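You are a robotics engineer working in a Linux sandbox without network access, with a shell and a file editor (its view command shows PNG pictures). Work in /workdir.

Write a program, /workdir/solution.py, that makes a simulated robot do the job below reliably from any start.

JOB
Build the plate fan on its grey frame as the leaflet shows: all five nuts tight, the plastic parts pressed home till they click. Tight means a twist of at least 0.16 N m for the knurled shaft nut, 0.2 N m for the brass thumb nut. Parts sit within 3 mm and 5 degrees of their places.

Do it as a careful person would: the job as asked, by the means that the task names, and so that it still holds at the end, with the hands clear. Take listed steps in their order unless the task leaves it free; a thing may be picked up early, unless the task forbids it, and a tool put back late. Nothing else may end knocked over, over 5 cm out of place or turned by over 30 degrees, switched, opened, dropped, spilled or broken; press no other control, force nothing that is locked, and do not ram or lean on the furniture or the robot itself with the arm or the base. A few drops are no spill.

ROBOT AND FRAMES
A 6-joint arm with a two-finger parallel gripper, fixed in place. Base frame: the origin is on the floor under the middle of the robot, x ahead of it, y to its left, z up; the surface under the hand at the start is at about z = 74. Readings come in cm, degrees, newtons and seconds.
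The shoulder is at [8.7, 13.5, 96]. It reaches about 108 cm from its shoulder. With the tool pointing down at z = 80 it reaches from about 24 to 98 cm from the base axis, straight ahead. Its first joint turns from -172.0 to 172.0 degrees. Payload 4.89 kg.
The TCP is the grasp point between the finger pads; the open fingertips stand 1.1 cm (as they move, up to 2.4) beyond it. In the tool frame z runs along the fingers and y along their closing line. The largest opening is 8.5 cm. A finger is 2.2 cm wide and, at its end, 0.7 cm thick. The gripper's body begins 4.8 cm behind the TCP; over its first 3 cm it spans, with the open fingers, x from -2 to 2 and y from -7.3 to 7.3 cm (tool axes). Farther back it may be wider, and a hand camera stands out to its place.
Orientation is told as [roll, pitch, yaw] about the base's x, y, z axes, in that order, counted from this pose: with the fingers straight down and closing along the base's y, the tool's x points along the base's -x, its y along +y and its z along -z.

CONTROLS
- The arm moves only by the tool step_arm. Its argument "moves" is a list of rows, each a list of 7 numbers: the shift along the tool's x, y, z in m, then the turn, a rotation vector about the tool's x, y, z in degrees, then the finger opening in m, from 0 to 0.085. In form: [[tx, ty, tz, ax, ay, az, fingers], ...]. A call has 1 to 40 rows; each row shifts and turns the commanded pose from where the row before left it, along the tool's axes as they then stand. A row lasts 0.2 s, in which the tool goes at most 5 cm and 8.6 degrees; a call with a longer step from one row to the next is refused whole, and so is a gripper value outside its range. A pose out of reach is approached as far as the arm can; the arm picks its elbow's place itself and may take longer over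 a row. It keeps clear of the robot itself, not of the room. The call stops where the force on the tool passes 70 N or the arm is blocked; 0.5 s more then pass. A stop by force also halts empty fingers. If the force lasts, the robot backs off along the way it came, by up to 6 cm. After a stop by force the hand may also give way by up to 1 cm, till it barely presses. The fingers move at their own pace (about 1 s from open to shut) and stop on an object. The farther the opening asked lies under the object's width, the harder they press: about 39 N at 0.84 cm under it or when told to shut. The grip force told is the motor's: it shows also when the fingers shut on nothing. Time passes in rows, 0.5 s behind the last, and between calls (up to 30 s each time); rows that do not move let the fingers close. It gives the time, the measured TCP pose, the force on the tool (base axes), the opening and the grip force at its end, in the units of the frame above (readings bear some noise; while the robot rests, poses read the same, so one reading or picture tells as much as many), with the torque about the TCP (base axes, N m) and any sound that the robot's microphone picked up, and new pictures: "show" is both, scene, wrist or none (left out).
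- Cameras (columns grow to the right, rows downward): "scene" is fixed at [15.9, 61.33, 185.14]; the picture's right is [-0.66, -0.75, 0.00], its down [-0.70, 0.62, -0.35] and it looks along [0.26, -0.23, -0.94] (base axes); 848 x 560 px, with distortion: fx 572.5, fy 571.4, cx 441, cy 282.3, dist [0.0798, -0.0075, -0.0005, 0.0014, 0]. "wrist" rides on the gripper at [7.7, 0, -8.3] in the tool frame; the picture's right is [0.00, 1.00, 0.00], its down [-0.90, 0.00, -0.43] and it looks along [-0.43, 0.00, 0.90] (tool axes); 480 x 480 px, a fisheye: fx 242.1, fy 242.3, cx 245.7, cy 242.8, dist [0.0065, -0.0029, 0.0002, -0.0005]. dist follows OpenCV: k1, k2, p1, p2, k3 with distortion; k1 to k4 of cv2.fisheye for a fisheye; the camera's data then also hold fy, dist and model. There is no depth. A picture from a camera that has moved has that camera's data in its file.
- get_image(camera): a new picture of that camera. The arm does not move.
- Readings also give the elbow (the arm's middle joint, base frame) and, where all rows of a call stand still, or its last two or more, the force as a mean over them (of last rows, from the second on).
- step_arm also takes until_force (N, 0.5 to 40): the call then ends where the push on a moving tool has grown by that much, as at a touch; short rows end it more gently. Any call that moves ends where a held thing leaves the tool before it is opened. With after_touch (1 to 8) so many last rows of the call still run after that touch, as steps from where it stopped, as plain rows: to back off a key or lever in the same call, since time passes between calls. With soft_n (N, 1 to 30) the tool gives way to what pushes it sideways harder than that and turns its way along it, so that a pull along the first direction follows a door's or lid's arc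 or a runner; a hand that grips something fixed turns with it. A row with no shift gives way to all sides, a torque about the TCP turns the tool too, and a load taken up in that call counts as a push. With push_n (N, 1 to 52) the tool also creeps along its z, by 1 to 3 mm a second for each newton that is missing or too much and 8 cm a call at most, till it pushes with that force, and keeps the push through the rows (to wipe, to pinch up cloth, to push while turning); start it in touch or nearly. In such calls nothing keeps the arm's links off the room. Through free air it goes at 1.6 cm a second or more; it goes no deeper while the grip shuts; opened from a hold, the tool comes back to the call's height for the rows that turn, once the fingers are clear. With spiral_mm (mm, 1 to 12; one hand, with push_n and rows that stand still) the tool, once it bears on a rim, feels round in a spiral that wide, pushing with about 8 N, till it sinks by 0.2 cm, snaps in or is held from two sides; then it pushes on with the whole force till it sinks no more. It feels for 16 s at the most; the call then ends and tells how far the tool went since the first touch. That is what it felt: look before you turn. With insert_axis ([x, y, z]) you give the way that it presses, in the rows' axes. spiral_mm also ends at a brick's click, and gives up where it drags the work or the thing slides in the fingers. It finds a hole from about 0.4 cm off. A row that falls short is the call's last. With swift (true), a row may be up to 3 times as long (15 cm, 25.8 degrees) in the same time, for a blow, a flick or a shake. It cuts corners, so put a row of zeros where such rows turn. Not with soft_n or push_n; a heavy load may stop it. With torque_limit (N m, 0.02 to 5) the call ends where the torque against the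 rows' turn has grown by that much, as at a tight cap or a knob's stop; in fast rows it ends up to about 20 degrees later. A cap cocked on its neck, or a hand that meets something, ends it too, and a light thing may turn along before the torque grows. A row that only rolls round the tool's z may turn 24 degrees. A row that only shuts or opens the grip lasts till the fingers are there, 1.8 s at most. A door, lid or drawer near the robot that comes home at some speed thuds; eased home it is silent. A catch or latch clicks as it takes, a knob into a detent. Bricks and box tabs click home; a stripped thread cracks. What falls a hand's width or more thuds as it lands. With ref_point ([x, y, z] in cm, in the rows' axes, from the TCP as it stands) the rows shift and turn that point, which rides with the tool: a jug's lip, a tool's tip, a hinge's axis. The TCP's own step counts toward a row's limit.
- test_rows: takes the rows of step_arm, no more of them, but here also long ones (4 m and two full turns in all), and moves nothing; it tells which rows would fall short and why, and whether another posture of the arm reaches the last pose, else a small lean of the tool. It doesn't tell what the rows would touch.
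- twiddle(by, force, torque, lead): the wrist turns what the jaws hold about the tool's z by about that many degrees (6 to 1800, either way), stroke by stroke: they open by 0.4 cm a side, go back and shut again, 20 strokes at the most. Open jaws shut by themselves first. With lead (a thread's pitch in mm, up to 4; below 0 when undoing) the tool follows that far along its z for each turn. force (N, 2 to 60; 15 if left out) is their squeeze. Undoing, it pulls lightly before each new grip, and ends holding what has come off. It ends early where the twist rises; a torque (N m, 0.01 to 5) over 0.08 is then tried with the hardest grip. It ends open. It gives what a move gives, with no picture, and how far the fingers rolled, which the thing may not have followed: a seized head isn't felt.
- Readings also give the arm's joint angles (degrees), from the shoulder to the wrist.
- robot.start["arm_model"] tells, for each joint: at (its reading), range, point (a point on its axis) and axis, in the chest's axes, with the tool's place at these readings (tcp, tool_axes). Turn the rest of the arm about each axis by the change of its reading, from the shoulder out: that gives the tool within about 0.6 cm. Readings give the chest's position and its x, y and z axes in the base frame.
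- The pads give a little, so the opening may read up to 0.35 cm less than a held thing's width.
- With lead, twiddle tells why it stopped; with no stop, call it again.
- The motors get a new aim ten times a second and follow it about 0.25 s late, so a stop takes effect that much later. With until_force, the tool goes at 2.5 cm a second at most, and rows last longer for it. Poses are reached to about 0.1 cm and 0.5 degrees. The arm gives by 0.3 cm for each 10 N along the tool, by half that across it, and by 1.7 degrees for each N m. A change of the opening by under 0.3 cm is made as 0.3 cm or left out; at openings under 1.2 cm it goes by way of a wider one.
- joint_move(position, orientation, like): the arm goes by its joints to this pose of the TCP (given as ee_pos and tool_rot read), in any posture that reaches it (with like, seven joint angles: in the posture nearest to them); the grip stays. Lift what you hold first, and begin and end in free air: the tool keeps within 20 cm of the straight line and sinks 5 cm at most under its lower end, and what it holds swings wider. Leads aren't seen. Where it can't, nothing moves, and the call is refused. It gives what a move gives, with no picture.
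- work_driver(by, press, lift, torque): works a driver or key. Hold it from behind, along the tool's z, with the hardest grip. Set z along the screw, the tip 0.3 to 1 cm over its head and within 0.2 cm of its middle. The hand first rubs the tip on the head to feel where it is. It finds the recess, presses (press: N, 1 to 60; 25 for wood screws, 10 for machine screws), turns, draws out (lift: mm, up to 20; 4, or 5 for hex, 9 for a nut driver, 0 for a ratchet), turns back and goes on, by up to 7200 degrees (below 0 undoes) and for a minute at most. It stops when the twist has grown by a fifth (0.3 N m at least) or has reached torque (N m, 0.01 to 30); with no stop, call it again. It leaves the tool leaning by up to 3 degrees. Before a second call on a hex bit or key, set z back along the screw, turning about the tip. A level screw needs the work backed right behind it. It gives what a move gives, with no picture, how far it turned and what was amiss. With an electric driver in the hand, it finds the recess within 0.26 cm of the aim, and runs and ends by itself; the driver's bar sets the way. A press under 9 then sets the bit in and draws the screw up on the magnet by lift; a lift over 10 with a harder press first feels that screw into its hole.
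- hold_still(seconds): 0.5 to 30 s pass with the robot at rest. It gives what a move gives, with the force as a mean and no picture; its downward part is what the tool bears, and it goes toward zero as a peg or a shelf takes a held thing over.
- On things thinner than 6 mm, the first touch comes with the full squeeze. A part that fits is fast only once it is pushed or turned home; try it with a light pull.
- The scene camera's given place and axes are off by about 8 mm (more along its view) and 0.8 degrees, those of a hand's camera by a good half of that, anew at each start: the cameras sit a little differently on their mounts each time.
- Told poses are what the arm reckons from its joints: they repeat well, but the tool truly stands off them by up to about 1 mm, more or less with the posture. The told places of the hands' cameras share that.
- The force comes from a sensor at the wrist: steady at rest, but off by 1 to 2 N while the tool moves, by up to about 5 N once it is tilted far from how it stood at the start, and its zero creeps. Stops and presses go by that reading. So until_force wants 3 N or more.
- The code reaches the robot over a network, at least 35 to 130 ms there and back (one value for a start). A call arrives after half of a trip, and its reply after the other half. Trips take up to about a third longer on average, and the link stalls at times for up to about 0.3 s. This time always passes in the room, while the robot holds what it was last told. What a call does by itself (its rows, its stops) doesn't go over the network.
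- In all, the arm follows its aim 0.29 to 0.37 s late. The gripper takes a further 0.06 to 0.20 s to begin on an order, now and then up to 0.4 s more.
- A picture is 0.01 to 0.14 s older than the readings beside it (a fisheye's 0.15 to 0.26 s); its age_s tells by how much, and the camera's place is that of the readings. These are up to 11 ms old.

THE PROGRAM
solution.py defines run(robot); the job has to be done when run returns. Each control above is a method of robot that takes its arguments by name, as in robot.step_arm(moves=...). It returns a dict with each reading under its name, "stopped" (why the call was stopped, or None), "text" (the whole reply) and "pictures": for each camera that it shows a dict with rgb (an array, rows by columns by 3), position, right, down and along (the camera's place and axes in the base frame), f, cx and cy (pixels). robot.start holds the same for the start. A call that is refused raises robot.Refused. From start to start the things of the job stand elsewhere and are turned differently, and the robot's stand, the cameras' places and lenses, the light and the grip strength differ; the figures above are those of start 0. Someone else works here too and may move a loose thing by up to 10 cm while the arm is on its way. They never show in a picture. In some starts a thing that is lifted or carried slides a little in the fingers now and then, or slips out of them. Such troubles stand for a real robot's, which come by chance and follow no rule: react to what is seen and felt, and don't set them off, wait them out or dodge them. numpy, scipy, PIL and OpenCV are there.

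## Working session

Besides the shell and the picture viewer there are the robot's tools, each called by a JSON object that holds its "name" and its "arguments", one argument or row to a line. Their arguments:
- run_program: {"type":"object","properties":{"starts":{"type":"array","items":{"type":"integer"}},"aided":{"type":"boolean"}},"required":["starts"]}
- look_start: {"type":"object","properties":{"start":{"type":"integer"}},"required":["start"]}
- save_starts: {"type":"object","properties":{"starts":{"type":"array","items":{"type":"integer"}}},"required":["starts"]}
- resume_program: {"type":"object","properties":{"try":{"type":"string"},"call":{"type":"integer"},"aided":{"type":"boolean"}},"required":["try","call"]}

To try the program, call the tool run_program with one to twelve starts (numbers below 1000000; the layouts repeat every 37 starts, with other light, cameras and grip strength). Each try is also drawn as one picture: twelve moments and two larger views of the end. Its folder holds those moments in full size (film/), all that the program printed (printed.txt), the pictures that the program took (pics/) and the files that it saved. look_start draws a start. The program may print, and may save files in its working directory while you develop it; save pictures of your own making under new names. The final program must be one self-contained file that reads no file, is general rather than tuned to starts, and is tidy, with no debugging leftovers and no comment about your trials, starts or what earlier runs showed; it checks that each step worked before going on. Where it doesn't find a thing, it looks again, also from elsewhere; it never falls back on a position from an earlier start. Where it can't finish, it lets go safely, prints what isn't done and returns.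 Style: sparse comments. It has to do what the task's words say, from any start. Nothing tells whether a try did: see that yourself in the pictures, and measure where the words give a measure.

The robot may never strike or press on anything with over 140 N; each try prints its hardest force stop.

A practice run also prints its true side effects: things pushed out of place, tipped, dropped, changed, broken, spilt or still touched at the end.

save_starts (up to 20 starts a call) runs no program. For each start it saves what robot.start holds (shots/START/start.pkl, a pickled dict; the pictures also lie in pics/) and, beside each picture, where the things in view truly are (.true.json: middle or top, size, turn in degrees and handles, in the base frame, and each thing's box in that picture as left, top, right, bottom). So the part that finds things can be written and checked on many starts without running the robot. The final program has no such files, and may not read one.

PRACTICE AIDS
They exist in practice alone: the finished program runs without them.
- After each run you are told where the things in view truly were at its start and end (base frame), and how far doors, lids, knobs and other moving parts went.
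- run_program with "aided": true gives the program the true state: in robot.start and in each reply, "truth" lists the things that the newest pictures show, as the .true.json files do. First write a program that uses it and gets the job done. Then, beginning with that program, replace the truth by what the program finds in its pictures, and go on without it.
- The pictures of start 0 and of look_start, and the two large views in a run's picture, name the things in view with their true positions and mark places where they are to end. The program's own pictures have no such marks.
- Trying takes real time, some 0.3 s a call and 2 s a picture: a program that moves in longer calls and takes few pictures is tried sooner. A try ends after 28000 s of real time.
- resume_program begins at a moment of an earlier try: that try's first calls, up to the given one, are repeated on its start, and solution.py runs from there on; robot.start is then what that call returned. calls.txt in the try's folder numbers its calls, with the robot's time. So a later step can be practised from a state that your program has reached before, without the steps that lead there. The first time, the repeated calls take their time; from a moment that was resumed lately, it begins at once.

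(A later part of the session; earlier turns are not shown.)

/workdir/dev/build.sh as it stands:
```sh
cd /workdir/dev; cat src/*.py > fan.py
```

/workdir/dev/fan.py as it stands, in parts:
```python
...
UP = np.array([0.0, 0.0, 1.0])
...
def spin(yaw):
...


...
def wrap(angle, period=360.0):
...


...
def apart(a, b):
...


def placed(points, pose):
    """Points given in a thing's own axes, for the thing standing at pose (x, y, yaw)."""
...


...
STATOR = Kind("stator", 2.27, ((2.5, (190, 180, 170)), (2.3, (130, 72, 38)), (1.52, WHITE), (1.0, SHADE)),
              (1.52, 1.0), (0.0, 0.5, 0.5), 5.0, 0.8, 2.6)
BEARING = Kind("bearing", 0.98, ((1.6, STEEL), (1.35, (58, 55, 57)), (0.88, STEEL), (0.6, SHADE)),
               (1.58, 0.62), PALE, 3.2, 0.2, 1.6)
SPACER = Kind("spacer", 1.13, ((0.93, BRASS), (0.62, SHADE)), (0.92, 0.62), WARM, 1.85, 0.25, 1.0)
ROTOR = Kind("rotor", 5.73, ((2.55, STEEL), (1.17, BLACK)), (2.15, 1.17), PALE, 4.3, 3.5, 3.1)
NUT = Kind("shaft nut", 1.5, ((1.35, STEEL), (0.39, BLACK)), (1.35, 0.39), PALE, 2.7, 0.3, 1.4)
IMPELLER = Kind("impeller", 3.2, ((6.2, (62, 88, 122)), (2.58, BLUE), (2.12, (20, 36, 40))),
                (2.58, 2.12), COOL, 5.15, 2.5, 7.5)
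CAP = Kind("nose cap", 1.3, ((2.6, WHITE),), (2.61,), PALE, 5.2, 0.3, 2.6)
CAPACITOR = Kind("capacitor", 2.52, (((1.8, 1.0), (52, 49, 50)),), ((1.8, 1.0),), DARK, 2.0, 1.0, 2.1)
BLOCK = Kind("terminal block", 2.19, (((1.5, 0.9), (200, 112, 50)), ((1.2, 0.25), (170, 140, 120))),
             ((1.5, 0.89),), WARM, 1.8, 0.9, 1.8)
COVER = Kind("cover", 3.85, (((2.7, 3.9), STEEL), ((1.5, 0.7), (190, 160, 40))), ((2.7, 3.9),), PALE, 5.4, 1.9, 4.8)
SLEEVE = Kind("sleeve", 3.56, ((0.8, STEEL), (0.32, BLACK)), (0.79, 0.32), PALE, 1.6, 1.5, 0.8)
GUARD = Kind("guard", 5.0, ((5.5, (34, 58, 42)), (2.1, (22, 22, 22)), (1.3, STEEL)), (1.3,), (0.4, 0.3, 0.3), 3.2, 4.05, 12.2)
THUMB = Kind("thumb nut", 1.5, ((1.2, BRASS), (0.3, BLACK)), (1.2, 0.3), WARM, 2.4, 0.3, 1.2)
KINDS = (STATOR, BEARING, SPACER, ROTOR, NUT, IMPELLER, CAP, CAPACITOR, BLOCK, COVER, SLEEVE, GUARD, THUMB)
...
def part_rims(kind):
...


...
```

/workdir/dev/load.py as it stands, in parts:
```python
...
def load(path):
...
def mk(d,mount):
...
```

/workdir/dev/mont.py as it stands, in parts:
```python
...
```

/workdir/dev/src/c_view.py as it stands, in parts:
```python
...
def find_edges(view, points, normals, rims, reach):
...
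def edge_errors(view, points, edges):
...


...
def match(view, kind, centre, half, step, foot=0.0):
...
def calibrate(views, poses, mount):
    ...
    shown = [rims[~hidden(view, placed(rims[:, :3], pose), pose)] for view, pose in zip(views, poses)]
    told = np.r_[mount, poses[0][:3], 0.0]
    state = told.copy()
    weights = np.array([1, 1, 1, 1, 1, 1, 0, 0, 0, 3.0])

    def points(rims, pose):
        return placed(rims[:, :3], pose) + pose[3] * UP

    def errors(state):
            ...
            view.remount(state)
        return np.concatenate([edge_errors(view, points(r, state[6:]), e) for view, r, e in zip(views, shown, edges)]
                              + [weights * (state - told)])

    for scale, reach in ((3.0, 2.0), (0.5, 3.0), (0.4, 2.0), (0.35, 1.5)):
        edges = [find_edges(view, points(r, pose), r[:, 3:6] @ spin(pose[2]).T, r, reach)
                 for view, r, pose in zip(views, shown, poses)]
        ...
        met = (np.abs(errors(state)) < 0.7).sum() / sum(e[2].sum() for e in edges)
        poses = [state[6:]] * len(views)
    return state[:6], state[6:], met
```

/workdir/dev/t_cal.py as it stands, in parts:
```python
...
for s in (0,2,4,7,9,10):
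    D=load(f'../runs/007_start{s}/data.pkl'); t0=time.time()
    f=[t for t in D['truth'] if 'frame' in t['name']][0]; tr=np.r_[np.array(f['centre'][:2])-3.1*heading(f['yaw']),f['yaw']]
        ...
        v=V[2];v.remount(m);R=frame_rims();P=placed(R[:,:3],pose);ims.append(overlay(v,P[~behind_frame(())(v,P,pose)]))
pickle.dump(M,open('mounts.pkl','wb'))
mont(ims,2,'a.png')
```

```bash
cd /workdir/dev; python3 - <<'E'
s=open('src/c_view.py').read()
s=s.replace("""    told = np.r_[mount, poses[0][:3], 0.0]
    state = told.copy()
    weights = np.array([1, 1, 1, 1, 1, 1, 0, 0, 0, 3.0])

    def points(rims, pose):
        return placed(rims[:, :3], pose) + pose[3] * UP
""","""    state = np.r_[mount, poses[0][:3]]
""")
s=s.replace("edge_errors(view, points(r, state[6:]), e)","edge_errors(view, placed(r[:, :3], state[6:]), e)").replace("[weights * (state - told)]","[state[:6] - mount]")
s=s.replace("find_edges(view, points(r, pose), r[:, 3:6] @ spin(pose[2]).T, r, reach)","find_edges(view, placed(r[:, :3], pose) + pose[3] * UP, r[:, 3:6] @ spin(pose[2]).T, r, reach)")
s=s.replace("poses = [state[6:]] * len(views)","poses = [(*state[6:], 0.0)] * len(views)")
open('src/c_view.py','w').write(s)
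E
sh build.sh; python3 t_cal.py | grep -v -e high -e true -e / ; cat > t_det.py <<'E'
from load import *
M=pickle.load(open('mounts.pkl','rb'))
names={'stator':STATOR,'bearing':BEARING,'spacer':SPACER,'rotor':ROTOR,'knurled shaft nut':NUT,'impeller':IMPELLER,'cap':CAP,'capacitor':CAPACITOR,'block':BLOCK,'cover':COVER,'sleeve':SLEEVE,'guard':GUARD,'brass thumb nut':THUMB}
kind=lambda n:names.get(n) or names.get(n.split()[-1])
import collections
own=collections.defaultdict(list);fits=collections.defaultdict(list)
for s in M:
    D=load(f'../runs/007_start{s}/data.pkl'); m,pose=M[s];t0=time.time()
    C=[]
    for d in D['data']:
        if d['tag'] in('high','survey'):
            v=mk(d,m)
            for k in KINDS: C+=[(*c,k) for c in match(v,k,v.pos,32,.16)]
    C.sort(key=lambda c:-c[0]);keep=[]
    for c in C:
        if all(apart(c[1:3],o[1:3])>min(max(c[4].bulk,o[4].bulk),8.5) for o in keep): keep.append(c)
    out=[]
    for c in keep:
        t=[t for t in D['truth'] if apart(t['centre'],c[1:3])<1.2]
        if t and kind(t[0]['name']) is c[4]: own[c[4].name].append(round(float(c[0]),2))
        elif c[0]>.55: out.append(f"{c[4].name}{'='+t[0]['name'] if t else ''} {c[0]:.2f} ({c[1]:.0f},{c[2]:.0f}){'F' if apart(c[1:3],pose)<14 else ''}")
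    print(s,round(time.time()-t0),out,'MISSED',[t['name'] for t in D['truth'] if kind(t['name']) and not any(apart(t['centre'],c[1:3])<1.2 and c[4] is kind(t['name']) for c in keep)])
    for d in D['data']:
        k=kind(d['tag'])
        if k:
            v=mk(d,m);t=min([t for t in D['truth'] if t['name']==d['tag']],key=lambda t:apart(t['centre'],v.pos))
            r=[(match(v,q,t['centre'],1.5,.08)+[(0,0,0,0)])[0] for q in KINDS];c=r[KINDS.index(k)]
            oth=max((x[0],q.name) for x,q in zip(r,KINDS) if q is not k)
            if not c[0]: print('none',k.name);continue
            p,sh,n=fit_rims(v,part_rims(k),(c[1],c[2],t['yaw'] if k is GUARD else c[3]),(3,2,1.5),(0,1,2) if k.square or k is GUARD else (0,1))
            fits[k.name].append(f"{c[0]:.2f}/{oth[1][:4]}{oth[0]:.2f} {sh:.2f} {100*(p[0]-t['centre'][0]):.0f},{100*(p[1]-t['centre'][1]):.0f}"+(f" y{wrap(p[2]-t['yaw'],180):.1f}" if k.square or k is GUARD else ''))
for k in own: print(k,min(own[k]),np.median(own[k]).round(2),'|',' | '.join(sorted(fits[k])[:5]))
E
python3 t_det.py
```

```text
   [-0.052 -0.191  0.407 -0.494  0.242  0.113] [ 52.355  41.979 270.444] 0.95 8.0
   [[0, 0, -2, 0, 1, 1, 0, 0, 0, -2], [-2, -3, 2, 1, 0, 1, -1, 2, 0, 0], [0, -1, -2, 3, 1, -3, 3, 1, 1, -2]]
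     sub [-0.004 -0.015 -0.004 -0.02   0.023 -0.034] [ 0.001 -0.005  0.036]
     sub [ 0.002  0.009  0.003  0.001 -0.031  0.064] [-0.003  0.002 -0.069]
   [ 0.227  0.11  -0.018 -0.36  -0.206 -0.069] [ 55.206  34.507 270.81 ] 0.91 7.8
   [[0, 0, 1, 1, 1, -2, 0, 0, 0, -1], [-3, 0, 1, 0, -1, 0, 1, -1, 1, 0], [1, -1, -4, 0, 4, -1, 0, 6, -4, -5]]
     sub [-0.021 -0.022 -0.008 -0.042  0.034  0.029] [-0.002 -0.004  0.   ]
     sub [ 0.028  0.031  0.015  0.072 -0.043 -0.057] [0.003 0.005 0.019]
   [ 0.112  0.222  0.353 -0.13   0.186 -0.059] [60.36  41.216 89.902] 0.93 6.8
   [[0, 1, -2, 1, -4, 1, 0, 1, 0, -1], [-2, -1, -1, -1, 2, 0, 1, 0, 0, 0], [1, 2, -2, -1, 1, -2, -1, 6, 0, -3]]
     sub [ 0.01  -0.022 -0.006 -0.052 -0.015 -0.024] [ 0.012 -0.007  0.024]
     sub [-0.016  0.017  0.008  0.045  0.018  0.04 ] [-0.015  0.006 -0.038]
   [-0.208  0.089 -0.342  0.332 -0.465  0.318] [ 48.727  58.903 314.736] 0.9 5.9
   [[2, 1, 0, 0, 1, -1, -2, 0, 1, 0], [-2, 1, -1, 1, -1, -2, 2, 1, 0, 0], [-3, 7, -2, -3, 0, 1, 4, 0, 1, -8]]
     sub [-0.037 -0.     0.004 -0.006  0.087 -0.048] [ 0.003 -0.004  0.089]
     sub [ 0.034  0.002 -0.     0.007 -0.063  0.01 ] [-0.005  0.002 -0.038]
   [ 0.659 -0.28   0.746 -0.23  -0.504 -0.025] [ 71.361  56.113 268.98 ] 0.91 7.4
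   [[1, 0, 1, 1, -3, 1, -2, -1, 2, -1], [-1, 0, 1, -1, -1, 0, 1, 0, 0, -1], [-4, 4, -4, 3, 3, -2, 6, 0, 0, -1]]
     sub [ 0.015 -0.     0.002 -0.001 -0.035  0.004] [ 0.006 -0.004 -0.014]
     sub [-0.014 -0.004 -0.002 -0.004  0.04  -0.029] [-0.008  0.005  0.04 ]
   [ 0.047 -0.165  0.958 -0.351 -0.483  0.605] [48.436 37.333  1.564] 0.9 6.5
   [[0, 1, 0, 0, 0, 1, 0, 0, -1, -1], [-1, -1, -1, 2, 1, 0, 0, -1, 0, 0], [-6, 1, 4, 0, -1, 3, 0, 2, -2, -6]]
     sub [-0.015  0.001 -0.006 -0.007  0.012  0.044] [ 0.004 -0.    -0.028]
     sub [ 0.027 -0.003  0.007  0.007 -0.046 -0.052] [-0.004  0.001  0.018]
0 23 ['thumb nut 0.94 (33,35)', 'thumb nut 0.91 (34,81)', 'nose cap 0.86 (23,6)', 'nose cap 0.85 (57,-31)', 'nose cap 0.85 (24,-16)', 'cover 0.85 (25,-10)', 'cover 0.84 (87,23)', 'nose cap 0.84 (76,27)', 'nose cap 0.83 (77,39)', 'nose cap 0.83 (12,18)', 'cover 0.82 (32,-31)', 'nose cap 0.82 (75,-31)', 'nose cap 0.82 (77,-31)', 'nose cap 0.82 (80,27)', 'nose cap 0.82 (63,-31)', 'nose cap 0.82 (60,-31)', 'cover 0.82 (20,46)', 'nose cap 0.82 (83,53)', 'cover 0.82 (20,19)', 'nose cap 0.82 (48,-31)', 'nose cap 0.82 (51,-31)', 'cover 0.82 (23,29)', 'nose cap 0.81 (43,-31)', 'cover 0.81 (11,25)', 'cover 0.81 (23,41)', 'cover 0.81 (23,36)', 'cover 0.81 (6,37)', 'cover 0.81 (23,54)', 'cover 0.81 (7,57)', 'nose cap 0.81 (15,46)', 'nose cap 0.81 (-10,19)', 'nose cap 0.81 (79,52)', 'nose cap 0.81 (-4,17)', 'nose cap 0.81 (-3,46)', 'cover 0.81 (24,65)', 'nose cap 0.81 (-17,22)', 'nose cap 0.81 (-7,47)', 'rotor 0.81 (50,44)F', 'cover 0.81 (24,78)', 'rotor 0.81 (54,39)F', 'nose cap 0.81 (23,86)', 'nose cap 0.80 (23,71)', 'nose cap 0.80 (80,42)', 'cover 0.80 (85,41)', 'nose cap 0.80 (-4,65)', 'cover 0.80 (78,61)', 'rotor 0.80 (49,39)F', 'cover 0.80 (-12,52)', 'nose cap 0.80 (-1,93)', 'cover 0.80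 (95,29)', 'rotor 0.80 (52,42)F', 'nose cap 0.79 (91,37)', 'nose cap 0.79 (-9,59)', 'cover 0.79 (21,92)', 'nose cap 0.79 (-6,87)', 'capacitor 0.79 (57,26)', 'shaft nut 0.79 (32,47)', 'nose cap 0.79 (91,34)', 'nose cap 0.79 (6,32)', 'cover 0.79 (44,49)F', 'nose cap 0.79 (85,36)', 'nose cap 0.79 (-5,23)', 'cover 0.78 (20,60)', 'nose cap 0.78 (12,47)', 'nose cap 0.78 (-12,28)', 'nose cap 0.78 (-9,27)', 'nose cap 0.78 (15,28)', 'nose cap 0.78 (19,70)', 'nose cap 0.78 (9,75)', 'nose cap 0.78 (17,76)', 'nose cap 0.78 (20,86)', 'cover 0.78 (13,36)', 'nose cap 0.78 (11,70)', 'nose cap 0.78 (17,41)', 'nose cap 0.78 (15,57)', 'cover 0.78 (44,35)F', 'nose cap 0.78 (1,55)', 'cover 0.77 (51,49)F', 'nose cap 0.77 (-2,36)', 'nose cap 0.77 (-6,56)', 'rotor 0.77 (56,33)F', 'nose cap 0.77 (-5,43)', 'rotor 0.77 (59,36)F', 'nose cap 0.77 (4,67)', 'nose cap 0.77 (3,74)', 'nose cap 0.77 (-7,84)', 'cover 0.77 (15,65)', 'nose cap 0.77 (-3,62)', 'cover 0.77 (10,63)', 'nose cap 0.77 (1,49)', 'nose cap 0.77 (2,91)', 'nose cap 0.77 (10,50)', 'nose cap 0.77 (-4,74)', 'nose cap 0.77 (8,72)', 'cover 0.77 (-13,37)', 'nose cap 0.77 (7,95)', 'nose cap 0.77 (2,67)', 'nose cap 0.77 (16,23)', 'capacitor 0.77 (52,75)', 'rotor 0.77 (56,50)F', 'cover 0.76 (12,82)', 'cover 0.76 (14,94)', 'shaft nut 0.76 (41,65)', 'cover 0.76 (15,87)', 'cover 0.76 (-10,73)', 'cover 0.76 (-10,67)', 'cover 0.76 (-15,77)', 'rotor 0.76 (60,46)F', 'shaft nut 0.76 (37,57)', 'rotor 0.75 (39,35)', 'shaft nut 0.75 (63,49)F', 'rotor 0.75 (45,29)', 'capacitor 0.75 (52,60)', 'nose cap 0.74 (44,43)F', 'impeller 0.74 (84,-0)', 'rotor 0.74 (76,23)', 'shaft nut 0.74 (30,49)', 'capacitor 0.74 (49,-1)', 'capacitor 0.74 (67,60)', 'rotor 0.73 (51,30)F', 'rotor 0.73 (75,43)', 'rotor 0.73 (58,40)F', 'rotor 0.72 (58,44)F', 'shaft nut 0.72 (61,33)F', 'rotor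 0.72 (39,42)F', 'shaft nut 0.72 (38,66)', 'shaft nut 0.72 (25,17)', 'rotor 0.72 (62,-6)', 'shaft nut 0.72 (34,59)', 'rotor 0.72 (74,36)', 'rotor 0.72 (73,33)', 'bearing 0.72 (55,27)', 'rotor 0.72 (78,47)', 'shaft nut 0.72 (25,50)', 'bearing 0.71 (50,28)', 'rotor 0.71 (79,36)', 'nose cap 0.71 (49,33)F', 'sleeve 0.71 (33,21)', 'rotor 0.71 (49,24)', 'sleeve 0.70 (60,52)F', 'sleeve 0.70 (62,35)F', 'shaft nut 0.70 (24,3)', 'bearing 0.70 (61,50)F', 'rotor 0.70 (52,23)', 'shaft nut 0.70 (25,-24)', 'rotor 0.70 (21,83)', 'stator 0.69 (16,79)', 'rotor 0.69 (-21,58)', 'bearing 0.69 (61,42)F', 'stator 0.69 (15,17)', 'rotor 0.69 (65,-3)', 'stator 0.69 (7,29)', 'rotor 0.69 (79,56)', 'sleeve 0.69 (63,32)', 'shaft nut 0.69 (62,43)F', 'shaft nut 0.69 (36,44)', 'rotor 0.69 (5,62)', 'rotor 0.69 (68,24)', 'rotor 0.69 (-13,60)', 'rotor 0.69 (7,42)', 'rotor 0.69 (4,48)', 'stator 0.69 (-20,45)', 'stator 0.69 (-22,42)', 'rotor 0.69 (9,32)', 'stator 0.69 (19,33)', 'stator 0.69 (18,54)', 'stator 0.68 (19,52)', 'rotor 0.68 (28,60)', 'rotor 0.68 (24,21)', 'rotor 0.68 (79,22)', 'rotor 0.68 (76,53)', 'rotor 0.68 (79,31)', 'terminal block 0.68 (25,15)', 'shaft nut 0.68 (43,40)F', 'rotor 0.68 (59,-28)', 'stator 0.68 (0,46)', 'rotor 0.67 (-10,88)', 'rotor 0.67 (84,29)', 'rotor 0.67 (-24,38)', 'rotor 0.67 (82,33)', 'stator 0.67 (24,10)', 'rotor 0.67 (0,27)', 'rotor 0.67 (-19,39)', 'rotor 0.67 (-15,42)', 'stator 0.67 (87,33)', 'stator 0.67 (81,45)', 'capacitor 0.67 (58,58)', 'rotor 0.67 (74,40)', 'stator 0.67 (82,57)', 'stator 0.67 (91,42)', 'rotor 0.66 (18,25)', 'rotor 0.66 (13,50)', 'stator 0.66 (5,51)', 'stator 0.66 (82,36)', 'rotor 0.66 (36,-28)', 'bearing 0.66 (52,35)F', 'terminal block 0.65 (25,-21)', 'rotor 0.65 (4,44)', 'stator 0.65 (16,72)', 'stator 0.65 (82,50)', 'bearing 0.65 (14,44)', 'rotor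 0.65 (56,-28)', 'rotor 0.65 (47,-28)', 'shaft nut 0.64 (24,48)', 'shaft nut 0.64 (41,31)', 'rotor 0.64 (67,-28)', 'sleeve 0.64 (62,52)', 'shaft nut 0.64 (21,8)', 'rotor 0.63 (78,-28)', 'shaft nut 0.63 (23,-19)', 'shaft nut 0.63 (82,25)', 'shaft nut 0.63 (-18,51)', 'thumb nut 0.63 (81,-13)', 'rotor 0.63 (-2,20)', 'shaft nut 0.63 (81,48)', 'capacitor 0.63 (16,14)', 'capacitor 0.62 (24,-4)', 'capacitor 0.62 (19,11)', 'shaft nut 0.62 (10,16)', 'capacitor 0.62 (1,17)', 'bearing 0.62 (57,75)', 'shaft nut 0.62 (54,27)', 'sleeve 0.62 (26,18)', 'shaft nut 0.62 (-20,23)', 'sleeve 0.62 (28,47)', 'bearing 0.61 (66,72)', 'bearing 0.61 (21,72)', 'terminal block 0.61 (61,39)F', 'shaft nut 0.60 (-13,19)', 'sleeve 0.60 (34,25)', 'bearing 0.60 (54,74)', 'capacitor 0.60 (6,17)', 'shaft nut 0.60 (13,30)', 'sleeve 0.60 (47,26)', 'shaft nut 0.60 (-8,17)', 'shaft nut 0.60 (12,42)', 'bearing 0.60 (52,33)F', 'sleeve 0.60 (36,22)', 'shaft nut 0.60 (19,67)', 'shaft nut 0.59 (20,75)', 'terminal block 0.59 (95,-16)', 'terminal block 0.59 (-20,48)', 'terminal block 0.59 (-20,61)', 'shaft nut 0.59 (88,29)', 'terminal block 0.59 (-18,66)', 'shaft nut 0.59 (87,29)', 'bearing 0.59 (67,69)', 'rotor 0.59 (7,20)', 'bearing 0.59 (68,67)', 'sleeve 0.59 (27,-25)', 'bearing 0.59 (24,83)', 'shaft nut 0.59 (-23,34)', 'bearing 0.58 (43,-0)', 'shaft nut 0.58 (-19,34)', 'shaft nut 0.58 (-16,47)', 'shaft nut 0.58 (-15,47)', 'shaft nut 0.58 (-17,53)', 'shaft nut 0.58 (-17,56)', 'shaft nut 0.58 (2,32)', 'terminal block 0.58 (18,36)', 'shaft nut 0.58 (0,24)', 'shaft nut 0.58 (-6,50)', 'shaft nut 0.58 (-17,58)', 'thumb nut 0.58 (80,-19)', 'shaft nut 0.58 (-17,65)', 'thumb nut 0.58 (98,-17)', 'shaft nut 0.58 (-20,70)', 'shaft nut 0.58 (-17,63)', 'shaft nut 0.58 (-17,71)', 'terminal block 0.58 (-4,69)', 'terminal block 0.57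 (95,34)', 'shaft nut 0.57 (-15,63)', 'shaft nut 0.57 (-21,66)', 'shaft nut 0.57 (-2,25)', 'thumb nut 0.57 (84,-14)', 'shaft nut 0.57 (-2,40)', 'thumb nut 0.57 (93,-20)', 'shaft nut 0.57 (94,36)', 'bearing 0.57 (66,-31)', 'sleeve 0.57 (74,25)', 'bearing 0.57 (-20,73)', 'shaft nut 0.57 (-3,57)', 'shaft nut 0.57 (-0,58)', 'shaft nut 0.57 (-2,67)', 'capacitor 0.57 (4,25)', 'shaft nut 0.57 (-15,83)', 'shaft nut 0.57 (3,70)', 'thumb nut 0.56 (80,-21)', 'terminal block 0.56 (-2,77)', 'shaft nut 0.56 (2,77)', 'shaft nut 0.56 (1,78)', 'bearing 0.56 (80,-31)', 'sleeve 0.56 (60,32)F'] MISSED []
2 26 ['nose cap 0.85 (23,5)', 'nose cap 0.85 (53,-36)', 'nose cap 0.85 (24,-31)', 'nose cap 0.84 (81,19)', 'thumb nut=brass spacer 0.83 (29,14)', 'nose cap 0.83 (79,32)', 'cover 0.83 (21,18)', 'cover 0.83 (22,46)', 'nose cap 0.82 (86,20)', 'nose cap 0.82 (21,-11)', 'nose cap 0.82 (95,21)', 'cover 0.82 (25,-26)', 'nose cap 0.82 (14,17)', 'nose cap 0.82 (24,-16)', 'nose cap 0.82 (24,-13)', 'nose cap 0.82 (74,-36)', 'nose cap 0.82 (80,-36)', 'nose cap 0.82 (63,-36)', 'nose cap 0.82 (57,-36)', 'nose cap 0.82 (40,-36)', 'nose cap 0.82 (48,-36)', 'nose cap 0.82 (69,-36)', 'nose cap 0.82 (43,-36)', 'nose cap 0.82 (21,-19)', 'nose cap 0.82 (22,-22)', 'nose cap 0.82 (21,-16)', 'nose cap 0.82 (83,33)', 'nose cap 0.81 (-2,18)', 'nose cap 0.81 (-12,23)', 'nose cap 0.81 (78,44)', 'nose cap 0.81 (85,39)', 'nose cap 0.81 (-6,20)', 'nose cap 0.81 (2,47)', 'nose cap 0.81 (-15,25)', 'cover 0.81 (24,26)', 'cover 0.81 (12,30)', 'cover 0.81 (24,37)', 'nose cap 0.81 (-2,49)', 'nose cap 0.81 (-18,27)', 'nose cap 0.81 (86,33)', 'nose cap 0.81 (90,31)', 'rotor 0.81 (53,38)F', 'nose cap 0.80 (24,66)', 'nose cap 0.80 (85,44)', 'cover 0.80 (6,63)', 'rotor 0.80 (57,31)F', 'cover 0.80 (-7,55)', 'nose cap 0.80 (77,57)',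 'cover 0.80 (13,90)', 'nose cap 0.80 (24,73)', 'cover 0.80 (12,60)', 'cover 0.80 (-6,60)', 'nose cap 0.80 (24,60)', 'cover 0.80 (17,51)', 'cover 0.80 (76,52)', 'nose cap 0.80 (96,24)', 'nose cap 0.80 (12,54)', 'cover 0.80 (22,79)', 'cover 0.80 (22,85)', 'nose cap 0.80 (-0,59)', 'nose cap 0.80 (6,86)', 'nose cap 0.80 (92,30)', 'rotor 0.79 (52,32)F', 'cover 0.79 (48,25)F', 'nose cap 0.79 (87,29)', 'cover 0.79 (1,88)', 'rotor 0.79 (56,35)F', 'cover 0.79 (34,-34)', 'nose cap 0.79 (96,28)', 'nose cap 0.79 (81,45)', 'bearing 0.79 (59,19)', 'nose cap 0.79 (74,-40)', 'nose cap 0.79 (81,54)', 'nose cap 0.79 (65,-41)', 'nose cap 0.79 (71,-42)', 'nose cap 0.79 (-2,23)', 'rotor 0.78 (62,29)F', 'nose cap 0.78 (87,52)', 'nose cap 0.78 (-10,26)', 'nose cap 0.78 (83,51)', 'cover 0.78 (59,41)F', 'shaft nut 0.78 (36,35)', 'nose cap 0.78 (2,34)', 'nose cap 0.78 (5,50)', 'cover 0.77 (10,37)', 'nose cap 0.77 (-2,41)', 'nose cap 0.77 (2,54)', 'nose cap 0.77 (5,54)', 'nose cap 0.77 (17,25)', 'nose cap 0.77 (12,72)', 'nose cap 0.77 (9,73)', 'nose cap 0.77 (23,90)', 'nose cap 0.77 (16,70)', 'nose cap 0.77 (16,66)', 'nose cap 0.77 (12,66)', 'nose cap 0.77 (19,75)', 'nose cap 0.77 (3,84)', 'nose cap 0.77 (88,27)', 'cover 0.77 (-7,40)', 'shaft nut 0.77 (35,58)', 'nose cap 0.77 (5,78)', 'nose cap 0.77 (12,43)', 'nose cap 0.77 (0,71)', 'nose cap 0.77 (-2,78)', 'nose cap 0.77 (23,70)', 'nose cap 0.77 (-1,83)', 'rotor 0.77 (43,29)F', 'cover 0.76 (46,38)F', 'cover 0.76 (-8,69)', 'cover 0.76 (55,23)F', 'nose cap 0.76 (17,86)', 'nose cap 0.75 (19,65)', 'sleeve 0.75 (66,24)', 'shaft nut 0.75 (67,27)F', 'rotor 0.74 (59,27)F', 'shaft nut 0.74 (62,46)F', 'shaft nut 0.74 (49,45)F', 'shaft nut 0.74 (66,41)F', 'rotor 0.74 (43,41)', 'nose cap 0.73 (22,51)', 'impeller 0.73 (85,-9)', 'capacitor 0.73 (50,55)', 'rotor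 0.73 (61,35)F', 'rotor 0.72 (95,32)', 'shaft nut 0.72 (64,26)F', 'rotor 0.72 (51,21)', 'bearing 0.72 (64,37)F', 'shaft nut 0.72 (25,12)', 'rotor 0.72 (77,25)', 'rotor 0.71 (78,37)', 'rotor 0.71 (100,9)', 'capacitor 0.71 (56,69)', 'rotor 0.71 (77,29)', 'sleeve 0.70 (63,44)F', 'stator 0.70 (23,55)', 'rotor 0.70 (100,13)', 'rotor 0.70 (52,17)', 'rotor 0.70 (55,17)', 'stator 0.70 (20,58)', 'sleeve 0.70 (65,24)', 'stator 0.69 (17,59)', 'rotor 0.69 (81,16)', 'rotor 0.69 (81,24)', 'rotor 0.69 (21,62)', 'bearing 0.69 (47,43)F', 'rotor 0.69 (47,-4)', 'shaft nut 0.69 (64,32)F', 'rotor 0.69 (53,44)F', 'stator 0.69 (-18,46)', 'stator 0.69 (-19,42)', 'rotor 0.69 (99,22)', 'stator 0.69 (17,33)', 'stator 0.69 (18,42)', 'stator 0.69 (17,61)', 'stator 0.69 (17,39)', 'shaft nut 0.69 (64,43)F', 'stator 0.69 (18,30)', 'stator 0.69 (24,57)', 'rotor 0.68 (86,48)', 'stator 0.68 (78,40)', 'rotor 0.68 (81,28)', 'rotor 0.68 (25,32)', 'stator 0.68 (6,46)', 'rotor 0.68 (10,48)', 'rotor 0.68 (72,56)', 'rotor 0.68 (81,59)', 'rotor 0.68 (89,23)', 'rotor 0.68 (14,24)', 'shaft nut 0.67 (65,34)F', 'stator 0.67 (17,36)', 'nose cap 0.67 (59,-13)', 'sleeve 0.67 (44,44)', 'capacitor 0.67 (34,-1)', 'rotor 0.67 (-13,47)', 'sleeve 0.67 (43,45)', 'shaft nut 0.67 (25,0)', 'rotor 0.67 (-17,37)', 'rotor 0.67 (-13,51)', 'rotor 0.67 (26,-9)', 'stator 0.67 (92,20)', 'rotor 0.67 (-12,55)', 'stator 0.67 (16,46)', 'stator 0.67 (80,49)', 'capacitor 0.67 (64,50)', 'rotor 0.67 (3,27)', 'shaft nut 0.67 (46,31)F', 'stator 0.67 (92,26)', 'capacitor 0.66 (69,62)', 'stator 0.66 (86,26)', 'shaft nut 0.66 (51,29)F', 'rotor 0.66 (-12,73)', 'rotor 0.66 (78,22)', 'stator 0.66 (81,41)', 'terminal block 0.66 (24,93)', 'rotor 0.66 (7,32)', 'stator 0.66 (82,37)', 'stator 0.66 (5,75)', 'terminal block 0.66 (25,50)', 'rotor 0.66 (25,8)',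 'stator 0.66 (8,70)', 'stator 0.65 (83,56)', 'rotor 0.65 (8,83)', 'sleeve 0.65 (69,40)', 'rotor 0.65 (-6,83)', 'bearing 0.65 (49,32)F', 'rotor 0.65 (55,-33)', 'bearing 0.65 (49,43)F', 'bearing 0.65 (90,42)', 'shaft nut 0.65 (53,27)F', 'rotor 0.64 (76,32)', 'shaft nut 0.64 (56,28)F', 'terminal block 0.64 (26,68)', 'rotor 0.64 (58,-33)', 'shaft nut 0.64 (10,24)', 'sleeve 0.64 (35,17)', 'bearing 0.64 (24,14)', 'bearing 0.64 (55,41)F', 'shaft nut 0.63 (89,19)', 'thumb nut 0.63 (81,-18)', 'bearing 0.63 (83,18)', 'rotor 0.63 (28,-33)', 'shaft nut 0.63 (12,20)', 'sleeve 0.63 (26,13)', 'capacitor 0.63 (22,-5)', 'shaft nut 0.63 (21,-9)', 'rotor 0.63 (44,-33)', 'rotor 0.62 (47,-33)', 'rotor 0.62 (-6,23)', 'terminal block 0.62 (-5,50)', 'rotor 0.62 (65,-33)', 'bearing 0.62 (83,26)', 'sleeve 0.62 (65,45)', 'bearing 0.62 (36,33)', 'rotor 0.62 (79,-33)', 'terminal block 0.61 (17,14)', 'bearing 0.61 (18,56)', 'shaft nut 0.61 (50,-35)', 'shaft nut 0.61 (12,15)', 'sleeve 0.61 (39,60)', 'sleeve 0.61 (38,54)', 'sleeve 0.61 (58,16)', 'capacitor 0.60 (50,41)F', 'rotor 0.60 (87,-36)', 'shaft nut 0.60 (25,-21)', 'bearing 0.60 (63,-10)', 'bearing 0.60 (-16,43)', 'terminal block 0.60 (-9,21)', 'bearing 0.60 (-17,48)', 'shaft nut 0.60 (89,45)', 'bearing 0.60 (-16,50)', 'sleeve 0.60 (60,16)', 'terminal block 0.60 (-13,64)', 'shaft nut 0.60 (38,32)', 'capacitor 0.60 (25,-6)', 'terminal block 0.60 (-11,61)', 'shaft nut 0.59 (15,41)', 'terminal block 0.59 (14,64)', 'shaft nut 0.59 (15,55)', 'shaft nut 0.59 (84,22)', 'sleeve 0.59 (33,56)', 'terminal block 0.59 (-10,77)', 'shaft nut 0.59 (-12,44)', 'terminal block 0.59 (9,43)', 'shaft nut 0.59 (-13,40)', 'terminal block 0.59 (21,92)', 'shaft nut 0.59 (-9,47)', 'shaft nut 0.59 (-13,42)', 'capacitor 0.59 (3,17)', 'terminal block 0.59 (5,43)', 'shaft nut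 0.59 (-19,33)', 'capacitor 0.59 (23,-1)', 'shaft nut 0.59 (14,20)', 'shaft nut 0.59 (-16,34)', 'shaft nut 0.59 (-7,49)', 'terminal block 0.58 (17,95)', 'terminal block 0.58 (2,43)', 'sleeve 0.58 (35,46)', 'sleeve 0.58 (46,44)F', 'shaft nut 0.58 (-13,35)', 'shaft nut 0.58 (-6,46)', 'sleeve 0.58 (60,19)', 'terminal block 0.58 (5,40)', 'shaft nut 0.58 (-1,47)', 'shaft nut 0.58 (4,32)', 'shaft nut 0.58 (-3,46)', 'terminal block 0.58 (2,69)', 'terminal block 0.58 (18,89)', 'shaft nut 0.58 (-14,66)', 'terminal block 0.58 (13,83)', 'shaft nut 0.58 (8,55)', 'terminal block 0.58 (84,30)', 'shaft nut 0.58 (-2,55)', 'terminal block 0.58 (11,82)', 'shaft nut 0.58 (-2,56)', 'capacitor 0.58 (21,9)', 'terminal block 0.58 (2,56)', 'bearing 0.58 (13,52)', 'stator 0.58 (40,26)', 'terminal block 0.58 (93,23)', 'shaft nut 0.58 (87,45)', 'shaft nut 0.58 (3,24)', 'terminal block 0.58 (84,-19)', 'shaft nut 0.57 (1,38)', 'sleeve 0.57 (32,57)', 'thumb nut 0.57 (81,-23)', 'shaft nut 0.57 (-1,37)', 'capacitor 0.57 (53,13)', 'shaft nut 0.57 (-6,75)', 'terminal block 0.57 (10,52)', 'bearing 0.57 (-12,38)', 'capacitor 0.57 (6,29)', 'shaft nut 0.57 (-4,73)', 'terminal block 0.57 (8,51)', 'thumb nut 0.57 (80,-26)', 'terminal block 0.57 (83,21)', 'terminal block 0.57 (18,73)', 'shaft nut 0.57 (11,80)', 'terminal block 0.57 (19,71)', 'sleeve 0.57 (29,56)', 'rotor 0.57 (34,26)', 'shaft nut 0.57 (12,78)', 'shaft nut 0.57 (1,65)', 'shaft nut 0.57 (-1,76)', 'sleeve 0.57 (78,17)', 'shaft nut 0.57 (9,77)', 'shaft nut 0.56 (3,80)', 'capacitor 0.56 (8,16)', 'shaft nut 0.56 (2,79)', 'shaft nut 0.56 (4,72)', 'shaft nut 0.56 (1,79)', 'shaft nut 0.56 (5,70)', 'shaft nut 0.56 (1,22)', 'shaft nut 0.56 (16,73)', 'sleeve 0.56 (35,48)', 'sleeve 0.56 (57,-10)', 'sleeve 0.56 (38,45)', 'terminal block 0.56 (0,26)'] MISSED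 ['brass spacer']
< truncated lines 27-29 >
...otor 0.59 (45,74)', 'shaft nut 0.59 (-10,71)', 'bearing 0.59 (-16,78)', 'shaft nut 0.59 (-3,28)', 'bearing 0.59 (23,34)', 'shaft nut 0.59 (-9,74)', 'shaft nut 0.59 (2,41)', 'shaft nut 0.59 (27,-8)', 'shaft nut 0.59 (-5,69)', 'shaft nut 0.59 (26,-8)', 'shaft nut 0.59 (-3,25)', 'sleeve 0.58 (55,16)', 'shaft nut 0.58 (35,-6)', 'sleeve 0.58 (46,48)', 'shaft nut 0.58 (-3,69)', 'terminal block 0.58 (2,74)', 'shaft nut 0.58 (-20,63)', 'shaft nut 0.58 (33,56)', 'capacitor 0.58 (5,29)', 'shaft nut 0.58 (12,62)', 'shaft nut 0.58 (30,-10)', 'shaft nut 0.58 (-1,22)', 'shaft nut 0.58 (13,70)', 'shaft nut 0.58 (99,-13)', 'thumb nut 0.58 (96,3)', 'shaft nut 0.58 (-7,28)', 'shaft nut 0.58 (96,-12)', 'shaft nut 0.58 (10,87)', 'shaft nut 0.58 (13,75)', 'shaft nut 0.58 (95,55)', 'bearing 0.58 (-5,46)', 'sleeve 0.58 (85,49)', 'shaft nut 0.58 (12,84)', 'shaft nut 0.58 (16,77)', 'shaft nut 0.58 (50,-20)', 'shaft nut 0.58 (1,82)', 'shaft nut 0.58 (6,78)', 'shaft nut 0.58 (10,84)', 'terminal block 0.58 (23,78)', 'rotor 0.57 (57,18)', 'shaft nut 0.57 (7,81)', 'shaft nut 0.57 (26,71)', 'shaft nut 0.57 (30,-15)', 'shaft nut 0.57 (9,81)', 'shaft nut 0.57 (8,85)', 'shaft nut 0.57 (23,76)', 'shaft nut 0.57 (6,84)', 'sleeve 0.57 (81,7)', 'shaft nut 0.57 (94,63)', 'shaft nut 0.57 (42,-26)', 'capacitor 0.57 (36,50)', 'shaft nut 0.57 (29,-18)', 'shaft nut 0.57 (93,55)', 'shaft nut 0.57 (4,88)', 'shaft nut 0.57 (39,-32)', 'terminal block 0.56 (98,-9)', 'sleeve 0.56 (69,-12)', 'shaft nut 0.56 (95,60)', 'sleeve 0.56 (72,-10)', 'sleeve 0.56 (74,55)F', 'terminal block 0.56 (100,-10)', 'sleeve 0.56 (42,76)', 'sleeve 0.55 (41,76)', 'sleeve 0.55 (48,20)', 'thumb nut 0.55 (96,-4)', 'sleeve 0.55 (56,65)'] MISSED ['blue impeller']
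10 26 ['thumb nut 0.95 (39,67)', 'thumb nut 0.93 (35,30)', 'thumb nut 0.93 (48,71)', 'thumb nut 0.93 (35,50)', 'nose cap 0.85 (29,37)', 'nose cap 0.85 (75,31)', 'nose cap 0.84 (29,47)', 'nose cap 0.84 (28,2)', 'nose cap 0.83 (13,18)', 'nose cap 0.83 (78,7)', 'nose cap 0.83 (76,19)', 'nose cap 0.83 (20,17)', 'nose cap 0.83 (73,44)', 'nose cap 0.82 (83,4)', 'nose cap 0.82 (22,-10)', 'nose cap 0.82 (80,40)', 'nose cap 0.82 (28,85)', 'nose cap 0.82 (23,7)', 'nose cap 0.82 (41,30)F', 'nose cap 0.82 (93,13)', 'nose cap 0.82 (29,-12)', 'nose cap 0.82 (77,48)', 'nose cap 0.82 (81,8)', 'nose cap 0.82 (25,4)', 'cover 0.82 (29,60)', 'nose cap 0.82 (-19,25)', 'nose cap 0.82 (28,6)', 'cover 0.81 (9,35)', 'nose cap 0.81 (-2,47)', 'nose cap 0.81 (-16,23)', 'nose cap 0.81 (-4,18)', 'nose cap 0.81 (26,56)', 'nose cap 0.81 (23,-13)', 'nose cap 0.81 (50,29)F', 'nose cap 0.81 (-3,65)', 'cover 0.81 (19,47)', 'nose cap 0.81 (24,-19)', 'cover 0.81 (24,20)', 'nose cap 0.81 (89,32)', 'cover 0.81 (28,15)', 'nose cap 0.81 (26,-26)', 'nose cap 0.81 (29,-22)', 'nose cap 0.81 (29,54)', 'nose cap 0.81 (74,40)', 'nose cap 0.81 (-6,48)', 'nose cap 0.81 (-8,59)', 'nose cap 0.81 (82,28)', 'nose cap 0.81 (89,43)', 'nose cap 0.81 (-8,19)', 'nose cap 0.81 (81,46)', 'cover 0.80 (-20,60)', 'nose cap 0.80 (82,11)', 'cover 0.80 (88,8)', 'rotor 0.80 (51,35)F', 'nose cap 0.80 (0,92)', 'nose cap 0.80 (9,54)', 'nose cap 0.80 (93,37)', 'cover 0.80 (28,67)', 'cover 0.80 (28,73)', 'nose cap 0.80 (78,23)', 'nose cap 0.80 (79,32)', 'nose cap 0.80 (87,39)', 'cover 0.80 (-9,52)', 'rotor 0.80 (49,38)F', 'rotor 0.80 (46,40)F', 'nose cap 0.80 (84,42)', 'nose cap 0.80 (25,45)', 'nose cap 0.80 (91,21)', 'nose cap 0.79 (4,59)', 'shaft nut 0.79 (35,89)', 'nose cap 0.79 (45,29)F', 'nose cap 0.79 (90,16)', 'nose cap 0.79 (81,21)',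 'nose cap 0.79 (-5,87)', 'rotor 0.79 (56,32)F', 'nose cap 0.79 (84,19)', 'nose cap 0.79 (80,42)', 'nose cap 0.79 (77,45)', 'nose cap 0.79 (-4,26)', 'cover 0.79 (39,37)F', 'cover 0.79 (24,89)', 'nose cap 0.79 (16,51)', 'rotor 0.79 (46,35)F', 'nose cap 0.79 (20,65)', 'nose cap 0.79 (15,33)', 'nose cap 0.79 (87,19)', 'nose cap 0.79 (84,35)', 'nose cap 0.79 (95,33)', 'nose cap 0.79 (-12,28)', 'nose cap 0.78 (-2,41)', 'nose cap 0.78 (14,45)', 'nose cap 0.78 (92,3)', 'nose cap 0.78 (15,27)', 'nose cap 0.78 (-1,58)', 'nose cap 0.78 (-3,34)', 'nose cap 0.78 (28,42)', 'cover 0.78 (38,42)F', 'nose cap 0.78 (0,52)', 'cover 0.78 (22,39)', 'nose cap 0.78 (80,35)', 'nose cap 0.78 (-12,56)', 'nose cap 0.78 (16,56)', 'nose cap 0.78 (17,80)', 'nose cap 0.78 (19,61)', 'nose cap 0.78 (-6,82)', 'nose cap 0.78 (19,69)', 'nose cap 0.78 (16,69)', 'cover 0.78 (13,39)', 'nose cap 0.78 (9,74)', 'nose cap 0.78 (0,61)', 'nose cap 0.78 (1,81)', 'cover 0.78 (12,61)', 'nose cap 0.78 (1,86)', 'nose cap 0.78 (76,42)', 'nose cap 0.77 (-2,72)', 'nose cap 0.77 (4,73)', 'cover 0.77 (-21,41)', 'shaft nut 0.77 (47,85)', 'nose cap 0.77 (6,89)', 'nose cap 0.77 (7,65)', 'cover 0.77 (-18,50)', 'nose cap 0.77 (-16,80)', 'cover 0.77 (-12,44)', 'nose cap 0.77 (2,67)', 'nose cap 0.77 (13,49)', 'nose cap 0.77 (11,90)', 'nose cap 0.77 (28,31)', 'cover 0.77 (17,92)', 'cover 0.77 (14,76)', 'nose cap 0.77 (-14,74)', 'nose cap 0.77 (12,53)', 'nose cap 0.77 (11,95)', 'cover 0.76 (-19,70)', 'nose cap 0.76 (24,51)', 'rotor 0.76 (43,44)F', 'nose cap 0.76 (22,79)', 'nose cap 0.76 (24,82)', 'nose cap 0.76 (91,25)', 'shaft nut 0.75 (55,48)F', 'rotor 0.75 (57,42)F', 'shaft nut 0.75 (59,30)F', 'nose cap 0.75 (24,59)', 'shaft nut 0.75 (41,48)F', 'nose cap 0.75 (52,47)F', 'shaft nut 0.75 (44,67)', 'nose cap 0.75 (56,45)F', 'sleeve 0.74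 (45,81)', 'rotor 0.74 (54,25)F', 'capacitor 0.74 (65,56)', 'capacitor 0.74 (57,69)', 'sleeve 0.74 (35,84)', 'cover 0.74 (41,-34)', 'shaft nut 0.74 (52,77)', 'nose cap 0.74 (97,27)', 'capacitor 0.74 (59,62)', 'rotor 0.73 (42,25)', 'cover 0.73 (60,37)F', 'nose cap 0.73 (25,76)', 'sleeve 0.72 (57,26)', 'rotor 0.72 (54,37)F', 'shaft nut 0.72 (40,27)F', 'shaft nut 0.72 (30,25)', 'sleeve 0.72 (52,73)', 'impeller 0.71 (6,26)', 'capacitor 0.71 (75,-5)', 'nose cap 0.71 (27,51)', 'stator 0.71 (27,79)', 'shaft nut 0.71 (58,29)F', 'rotor 0.71 (46,47)F', 'impeller 0.71 (90,-6)', 'rotor 0.70 (24,33)', 'stator 0.70 (27,39)', 'sleeve 0.70 (33,85)', 'rotor 0.70 (74,35)', 'rotor 0.70 (30,-7)', 'rotor 0.70 (25,63)', 'rotor 0.70 (81,49)', 'rotor 0.70 (76,14)', 'rotor 0.70 (74,26)', 'rotor 0.69 (24,29)', 'stator 0.69 (-17,55)', 'rotor 0.69 (73,18)', 'bearing 0.69 (63,41)', 'shaft nut 0.69 (30,33)', 'rotor 0.69 (50,43)F', 'stator 0.69 (6,39)', 'rotor 0.69 (85,23)', 'stator 0.69 (23,67)', 'terminal block 0.69 (30,23)', 'stator 0.68 (75,23)', 'stator 0.68 (23,73)', 'stator 0.68 (20,53)', 'cover 0.68 (47,-5)', 'stator 0.68 (23,55)', 'rotor 0.68 (19,34)', 'rotor 0.68 (85,16)', 'rotor 0.68 (5,49)', 'stator 0.68 (20,85)', 'bearing 0.68 (55,29)F', 'stator 0.68 (19,83)', 'stator 0.68 (9,41)', 'stator 0.68 (7,44)', 'rotor 0.68 (71,37)', 'stator 0.68 (19,74)', 'shaft nut 0.68 (39,29)F', 'rotor 0.68 (73,6)', 'capacitor 0.68 (72,-8)', 'stator 0.68 (1,47)', 'terminal block 0.67 (31,40)', 'rotor 0.67 (-9,89)', 'stator 0.67 (-16,64)', 'rotor 0.67 (-13,61)', 'sleeve 0.67 (38,27)', 'stator 0.67 (16,17)', 'stator 0.66 (24,-6)', 'stator 0.66 (-19,75)', 'rotor 0.66 (32,48)', 'sleeve 0.66 (59,25)', 'shaft nut 0.66 (40,32)F', 'stator 0.66 (-12,72)', 'rotor 0.66 (-17,45)', 'stator 0.66 (97,17)', 'stator 0.66 (97,30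)', 'stator 0.66 (77,29)', 'rotor 0.65 (39,-2)', 'stator 0.65 (96,20)', 'terminal block 0.65 (30,11)', 'sleeve 0.65 (50,75)', 'terminal block 0.65 (30,28)', 'rotor 0.65 (-17,36)', 'sleeve 0.65 (59,27)', 'stator 0.65 (81,18)', 'sleeve 0.65 (37,48)', 'stator 0.65 (85,31)', 'shaft nut 0.65 (24,11)', 'bearing 0.65 (3,45)', 'bearing 0.64 (29,20)', 'stator 0.64 (92,28)', 'terminal block 0.64 (30,81)', 'shaft nut 0.64 (43,41)F', 'stator 0.64 (94,24)', 'shaft nut 0.64 (53,32)F', 'shaft nut 0.64 (29,-0)', 'terminal block 0.64 (5,57)', 'rotor 0.64 (86,27)', 'stator 0.64 (80,15)', 'rotor 0.64 (-8,36)', 'capacitor 0.64 (23,-3)', 'terminal block 0.63 (28,26)', 'capacitor 0.63 (11,45)', 'shaft nut 0.63 (76,10)', 'terminal block 0.63 (31,43)', 'sleeve 0.63 (46,63)', 'capacitor 0.63 (49,20)', 'capacitor 0.63 (3,17)', 'shaft nut 0.63 (28,25)', 'stator 0.63 (94,10)', 'terminal block 0.63 (31,52)', 'bearing 0.62 (17,20)', 'stator 0.62 (91,33)', 'stator 0.62 (29,-30)', 'cover 0.62 (66,-9)', 'shaft nut 0.62 (72,42)', 'bearing 0.62 (20,23)', 'bearing 0.62 (60,71)', 'stator 0.62 (29,-19)', 'bearing 0.62 (79,11)', 'capacitor 0.62 (19,12)', 'bearing 0.62 (21,57)', 'stator 0.62 (26,-22)', 'shaft nut 0.61 (21,31)', 'shaft nut 0.61 (20,25)', 'thumb nut 0.61 (86,-18)', 'terminal block 0.61 (87,14)', 'bearing 0.61 (27,35)', 'shaft nut 0.61 (18,30)', 'sleeve 0.61 (42,65)', 'terminal block 0.60 (63,33)', 'shaft nut 0.60 (13,32)', 'bearing 0.60 (9,51)', 'terminal block 0.60 (75,46)', 'capacitor 0.60 (30,-3)', 'shaft nut 0.60 (17,22)', 'shaft nut 0.60 (21,9)', 'shaft nut 0.60 (18,67)', 'rotor 0.60 (30,-26)', 'terminal block 0.60 (21,59)', 'shaft nut 0.60 (85,2)', 'capacitor 0.60 (49,32)F', 'terminal block 0.59 (51,26)F', 'sleeve 0.59 (39,47)F', 'sleeve 0.59 (32,32)', 'shaft nut 0.59 (79,29)', 'capacitor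 0.59 (23,1)', 'stator 0.59 (0,18)', 'shaft nut 0.59 (97,24)', 'sleeve 0.59 (58,18)', 'shaft nut 0.59 (-23,36)', 'shaft nut 0.58 (36,27)', 'shaft nut 0.58 (10,17)', 'bearing 0.58 (25,48)', 'shaft nut 0.58 (15,83)', 'thumb nut 0.58 (92,-22)', 'bearing 0.58 (16,59)', 'shaft nut 0.58 (10,57)', 'rotor 0.58 (53,9)', 'rotor 0.58 (33,-32)', 'thumb nut 0.58 (86,-22)', 'sleeve 0.58 (60,18)', 'thumb nut 0.58 (86,-23)', 'shaft nut 0.58 (81,25)', 'shaft nut 0.58 (11,83)', 'terminal block 0.57 (-6,66)', 'terminal block 0.57 (8,93)', 'terminal block 0.57 (-1,68)', 'shaft nut 0.57 (-20,65)', 'capacitor 0.57 (56,16)', 'sleeve 0.57 (57,20)', 'sleeve 0.57 (64,39)', 'terminal block 0.57 (82,32)', 'shaft nut 0.57 (-7,42)', 'terminal block 0.57 (-9,85)', 'shaft nut 0.57 (-15,21)', 'rotor 0.57 (61,-2)', 'terminal block 0.57 (82,13)', 'terminal block 0.57 (6,69)', 'terminal block 0.57 (84,13)', 'terminal block 0.57 (-12,82)', 'thumb nut 0.57 (86,-26)', 'sleeve 0.57 (63,31)', 'sleeve 0.57 (58,21)', 'terminal block 0.57 (12,66)', 'shaft nut 0.57 (22,-16)', 'shaft nut 0.57 (-12,20)', 'terminal block 0.56 (15,20)', 'shaft nut 0.56 (-8,65)', 'sleeve 0.56 (58,48)', 'shaft nut 0.56 (-12,77)', 'shaft nut 0.56 (-10,74)', 'terminal block 0.56 (84,39)', 'shaft nut 0.56 (87,35)', 'shaft nut 0.56 (-12,85)', 'shaft nut 0.56 (36,46)', 'shaft nut 0.56 (-7,70)', 'shaft nut 0.56 (9,69)', 'shaft nut 0.56 (2,90)', 'shaft nut 0.56 (-5,59)', 'shaft nut 0.56 (89,1)', 'sleeve 0.55 (62,31)', 'rotor 0.55 (61,-32)', 'terminal block 0.55 (48,-34)'] MISSED ['small wire guard']
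nose cap 0.97 0.98 | 0.97/stat0.68 1.00 1,-2 | 0.97/stat0.69 1.00 3,4 | 0.97/stat0.70 1.00 5,3 | 0.98/stat0.70 1.00 -3,2 | 0.98/stat0.70 1.00 5,2
sleeve 0.8 0.9 | 0.85/shaf0.75 1.00 11,-8 | 0.90/shaf0.67 0.96 3,-3 | 0.90/shaf0.69 0.94 4,-4 | 0.91/shaf0.63 1.00 -3,6 | 0.91/shaf0.72 0.87 -3,1
cover 0.95 0.95 | 0.95/roto0.62 0.94 6,-10 y-0.2 | 0.97/roto0.62 0.96 4,-2 y-0.2
bearing 0.9 0.93 | 0.90/capa0.70 0.98 3,2 | 0.93/capa0.70 0.94 3,1 | 0.93/capa0.70 1.00 -2,6 | 0.94/capa0.75 0.87 1,-6 | 0.94/capa0.76 0.98 -6,-3
shaft nut 0.9 0.94 | 0.91/bear0.76 0.98 4,-7 | 0.95/bear0.77 1.00 2,6 | 0.95/bear0.78 1.00 -3,5 | 0.95/bear0.78 1.00 -7,2 | 0.95/bear0.79 0.94 2,-4
stator 0.91 0.93 | 0.92/roto0.55 1.00 10,-4 | 0.93/roto0.56 0.97 1,-4 | 0.94/term0.60 1.00 4,-0 | 0.95/nose0.59 1.00 3,-2 | 0.95/term0.60 1.00 -3,2
capacitor 0.79 0.84 | 0.81/bear0.62 0.50 -3,-3 y0.0 | 0.94/bear0.66 0.90 2,-4 y0.2 | 0.94/bear0.67 0.95 7,6 y0.2 | 0.95/bear0.66 0.90 10,-3 y-0.3 | 0.96/bear0.67 1.00 -4,-1 y0.2
spacer 0.83 0.86 | 0.91/thum0.60 1.00 8,3 | 0.91/thum0.62 0.89 8,1 | 0.91/thum0.65 1.00 4,-3 | 0.92/thum0.62 1.00 -6,0 | 0.92/thum0.68 1.00 4,-4
impeller 0.87 0.88 | 0.85/thum0.00 0.91 5,16 | 0.85/thum0.00 0.97 8,5 | 0.86/thum0.00 0.96 -10,8 | 0.87/thum0.00 0.95 6,18 | 0.87/thum0.00 0.96 -2,14
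rotor 0.85 0.86 | 0.93/stat0.55 0.44 5,-3 | 0.94/stat0.56 0.43 -1,3 | 0.94/stat0.56 0.43 3,-3 | 0.95/stat0.56 0.40 3,-1 | 0.95/stat0.58 0.28 -5,1
terminal block 0.87 0.92 | 0.96/thum0.70 1.00 -1,-5 y0.1 | 0.96/thum0.71 0.95 -6,-0 y-0.5 | 0.96/thum0.72 0.97 2,8 y-0.3 | 0.96/thum0.73 0.95 -3,-5 y-0.5 | 0.97/thum0.70 0.95 8,-8 y-0.0
guard 0.8 0.88 | 0.81/capa0.58 0.19 -19,-51 y0.0 | 0.84/capa0.60 0.80 5,-6 y-0.4 | 0.87/shaf0.56 0.70 5,4 y0.1 | 0.88/term0.53 0.80 -5,6 y0.1 | 0.89/capa0.58 0.70 -0,-0 y-0.4
thumb nut 0.92 0.94 | 0.96/term0.75 0.95 -3,6
```

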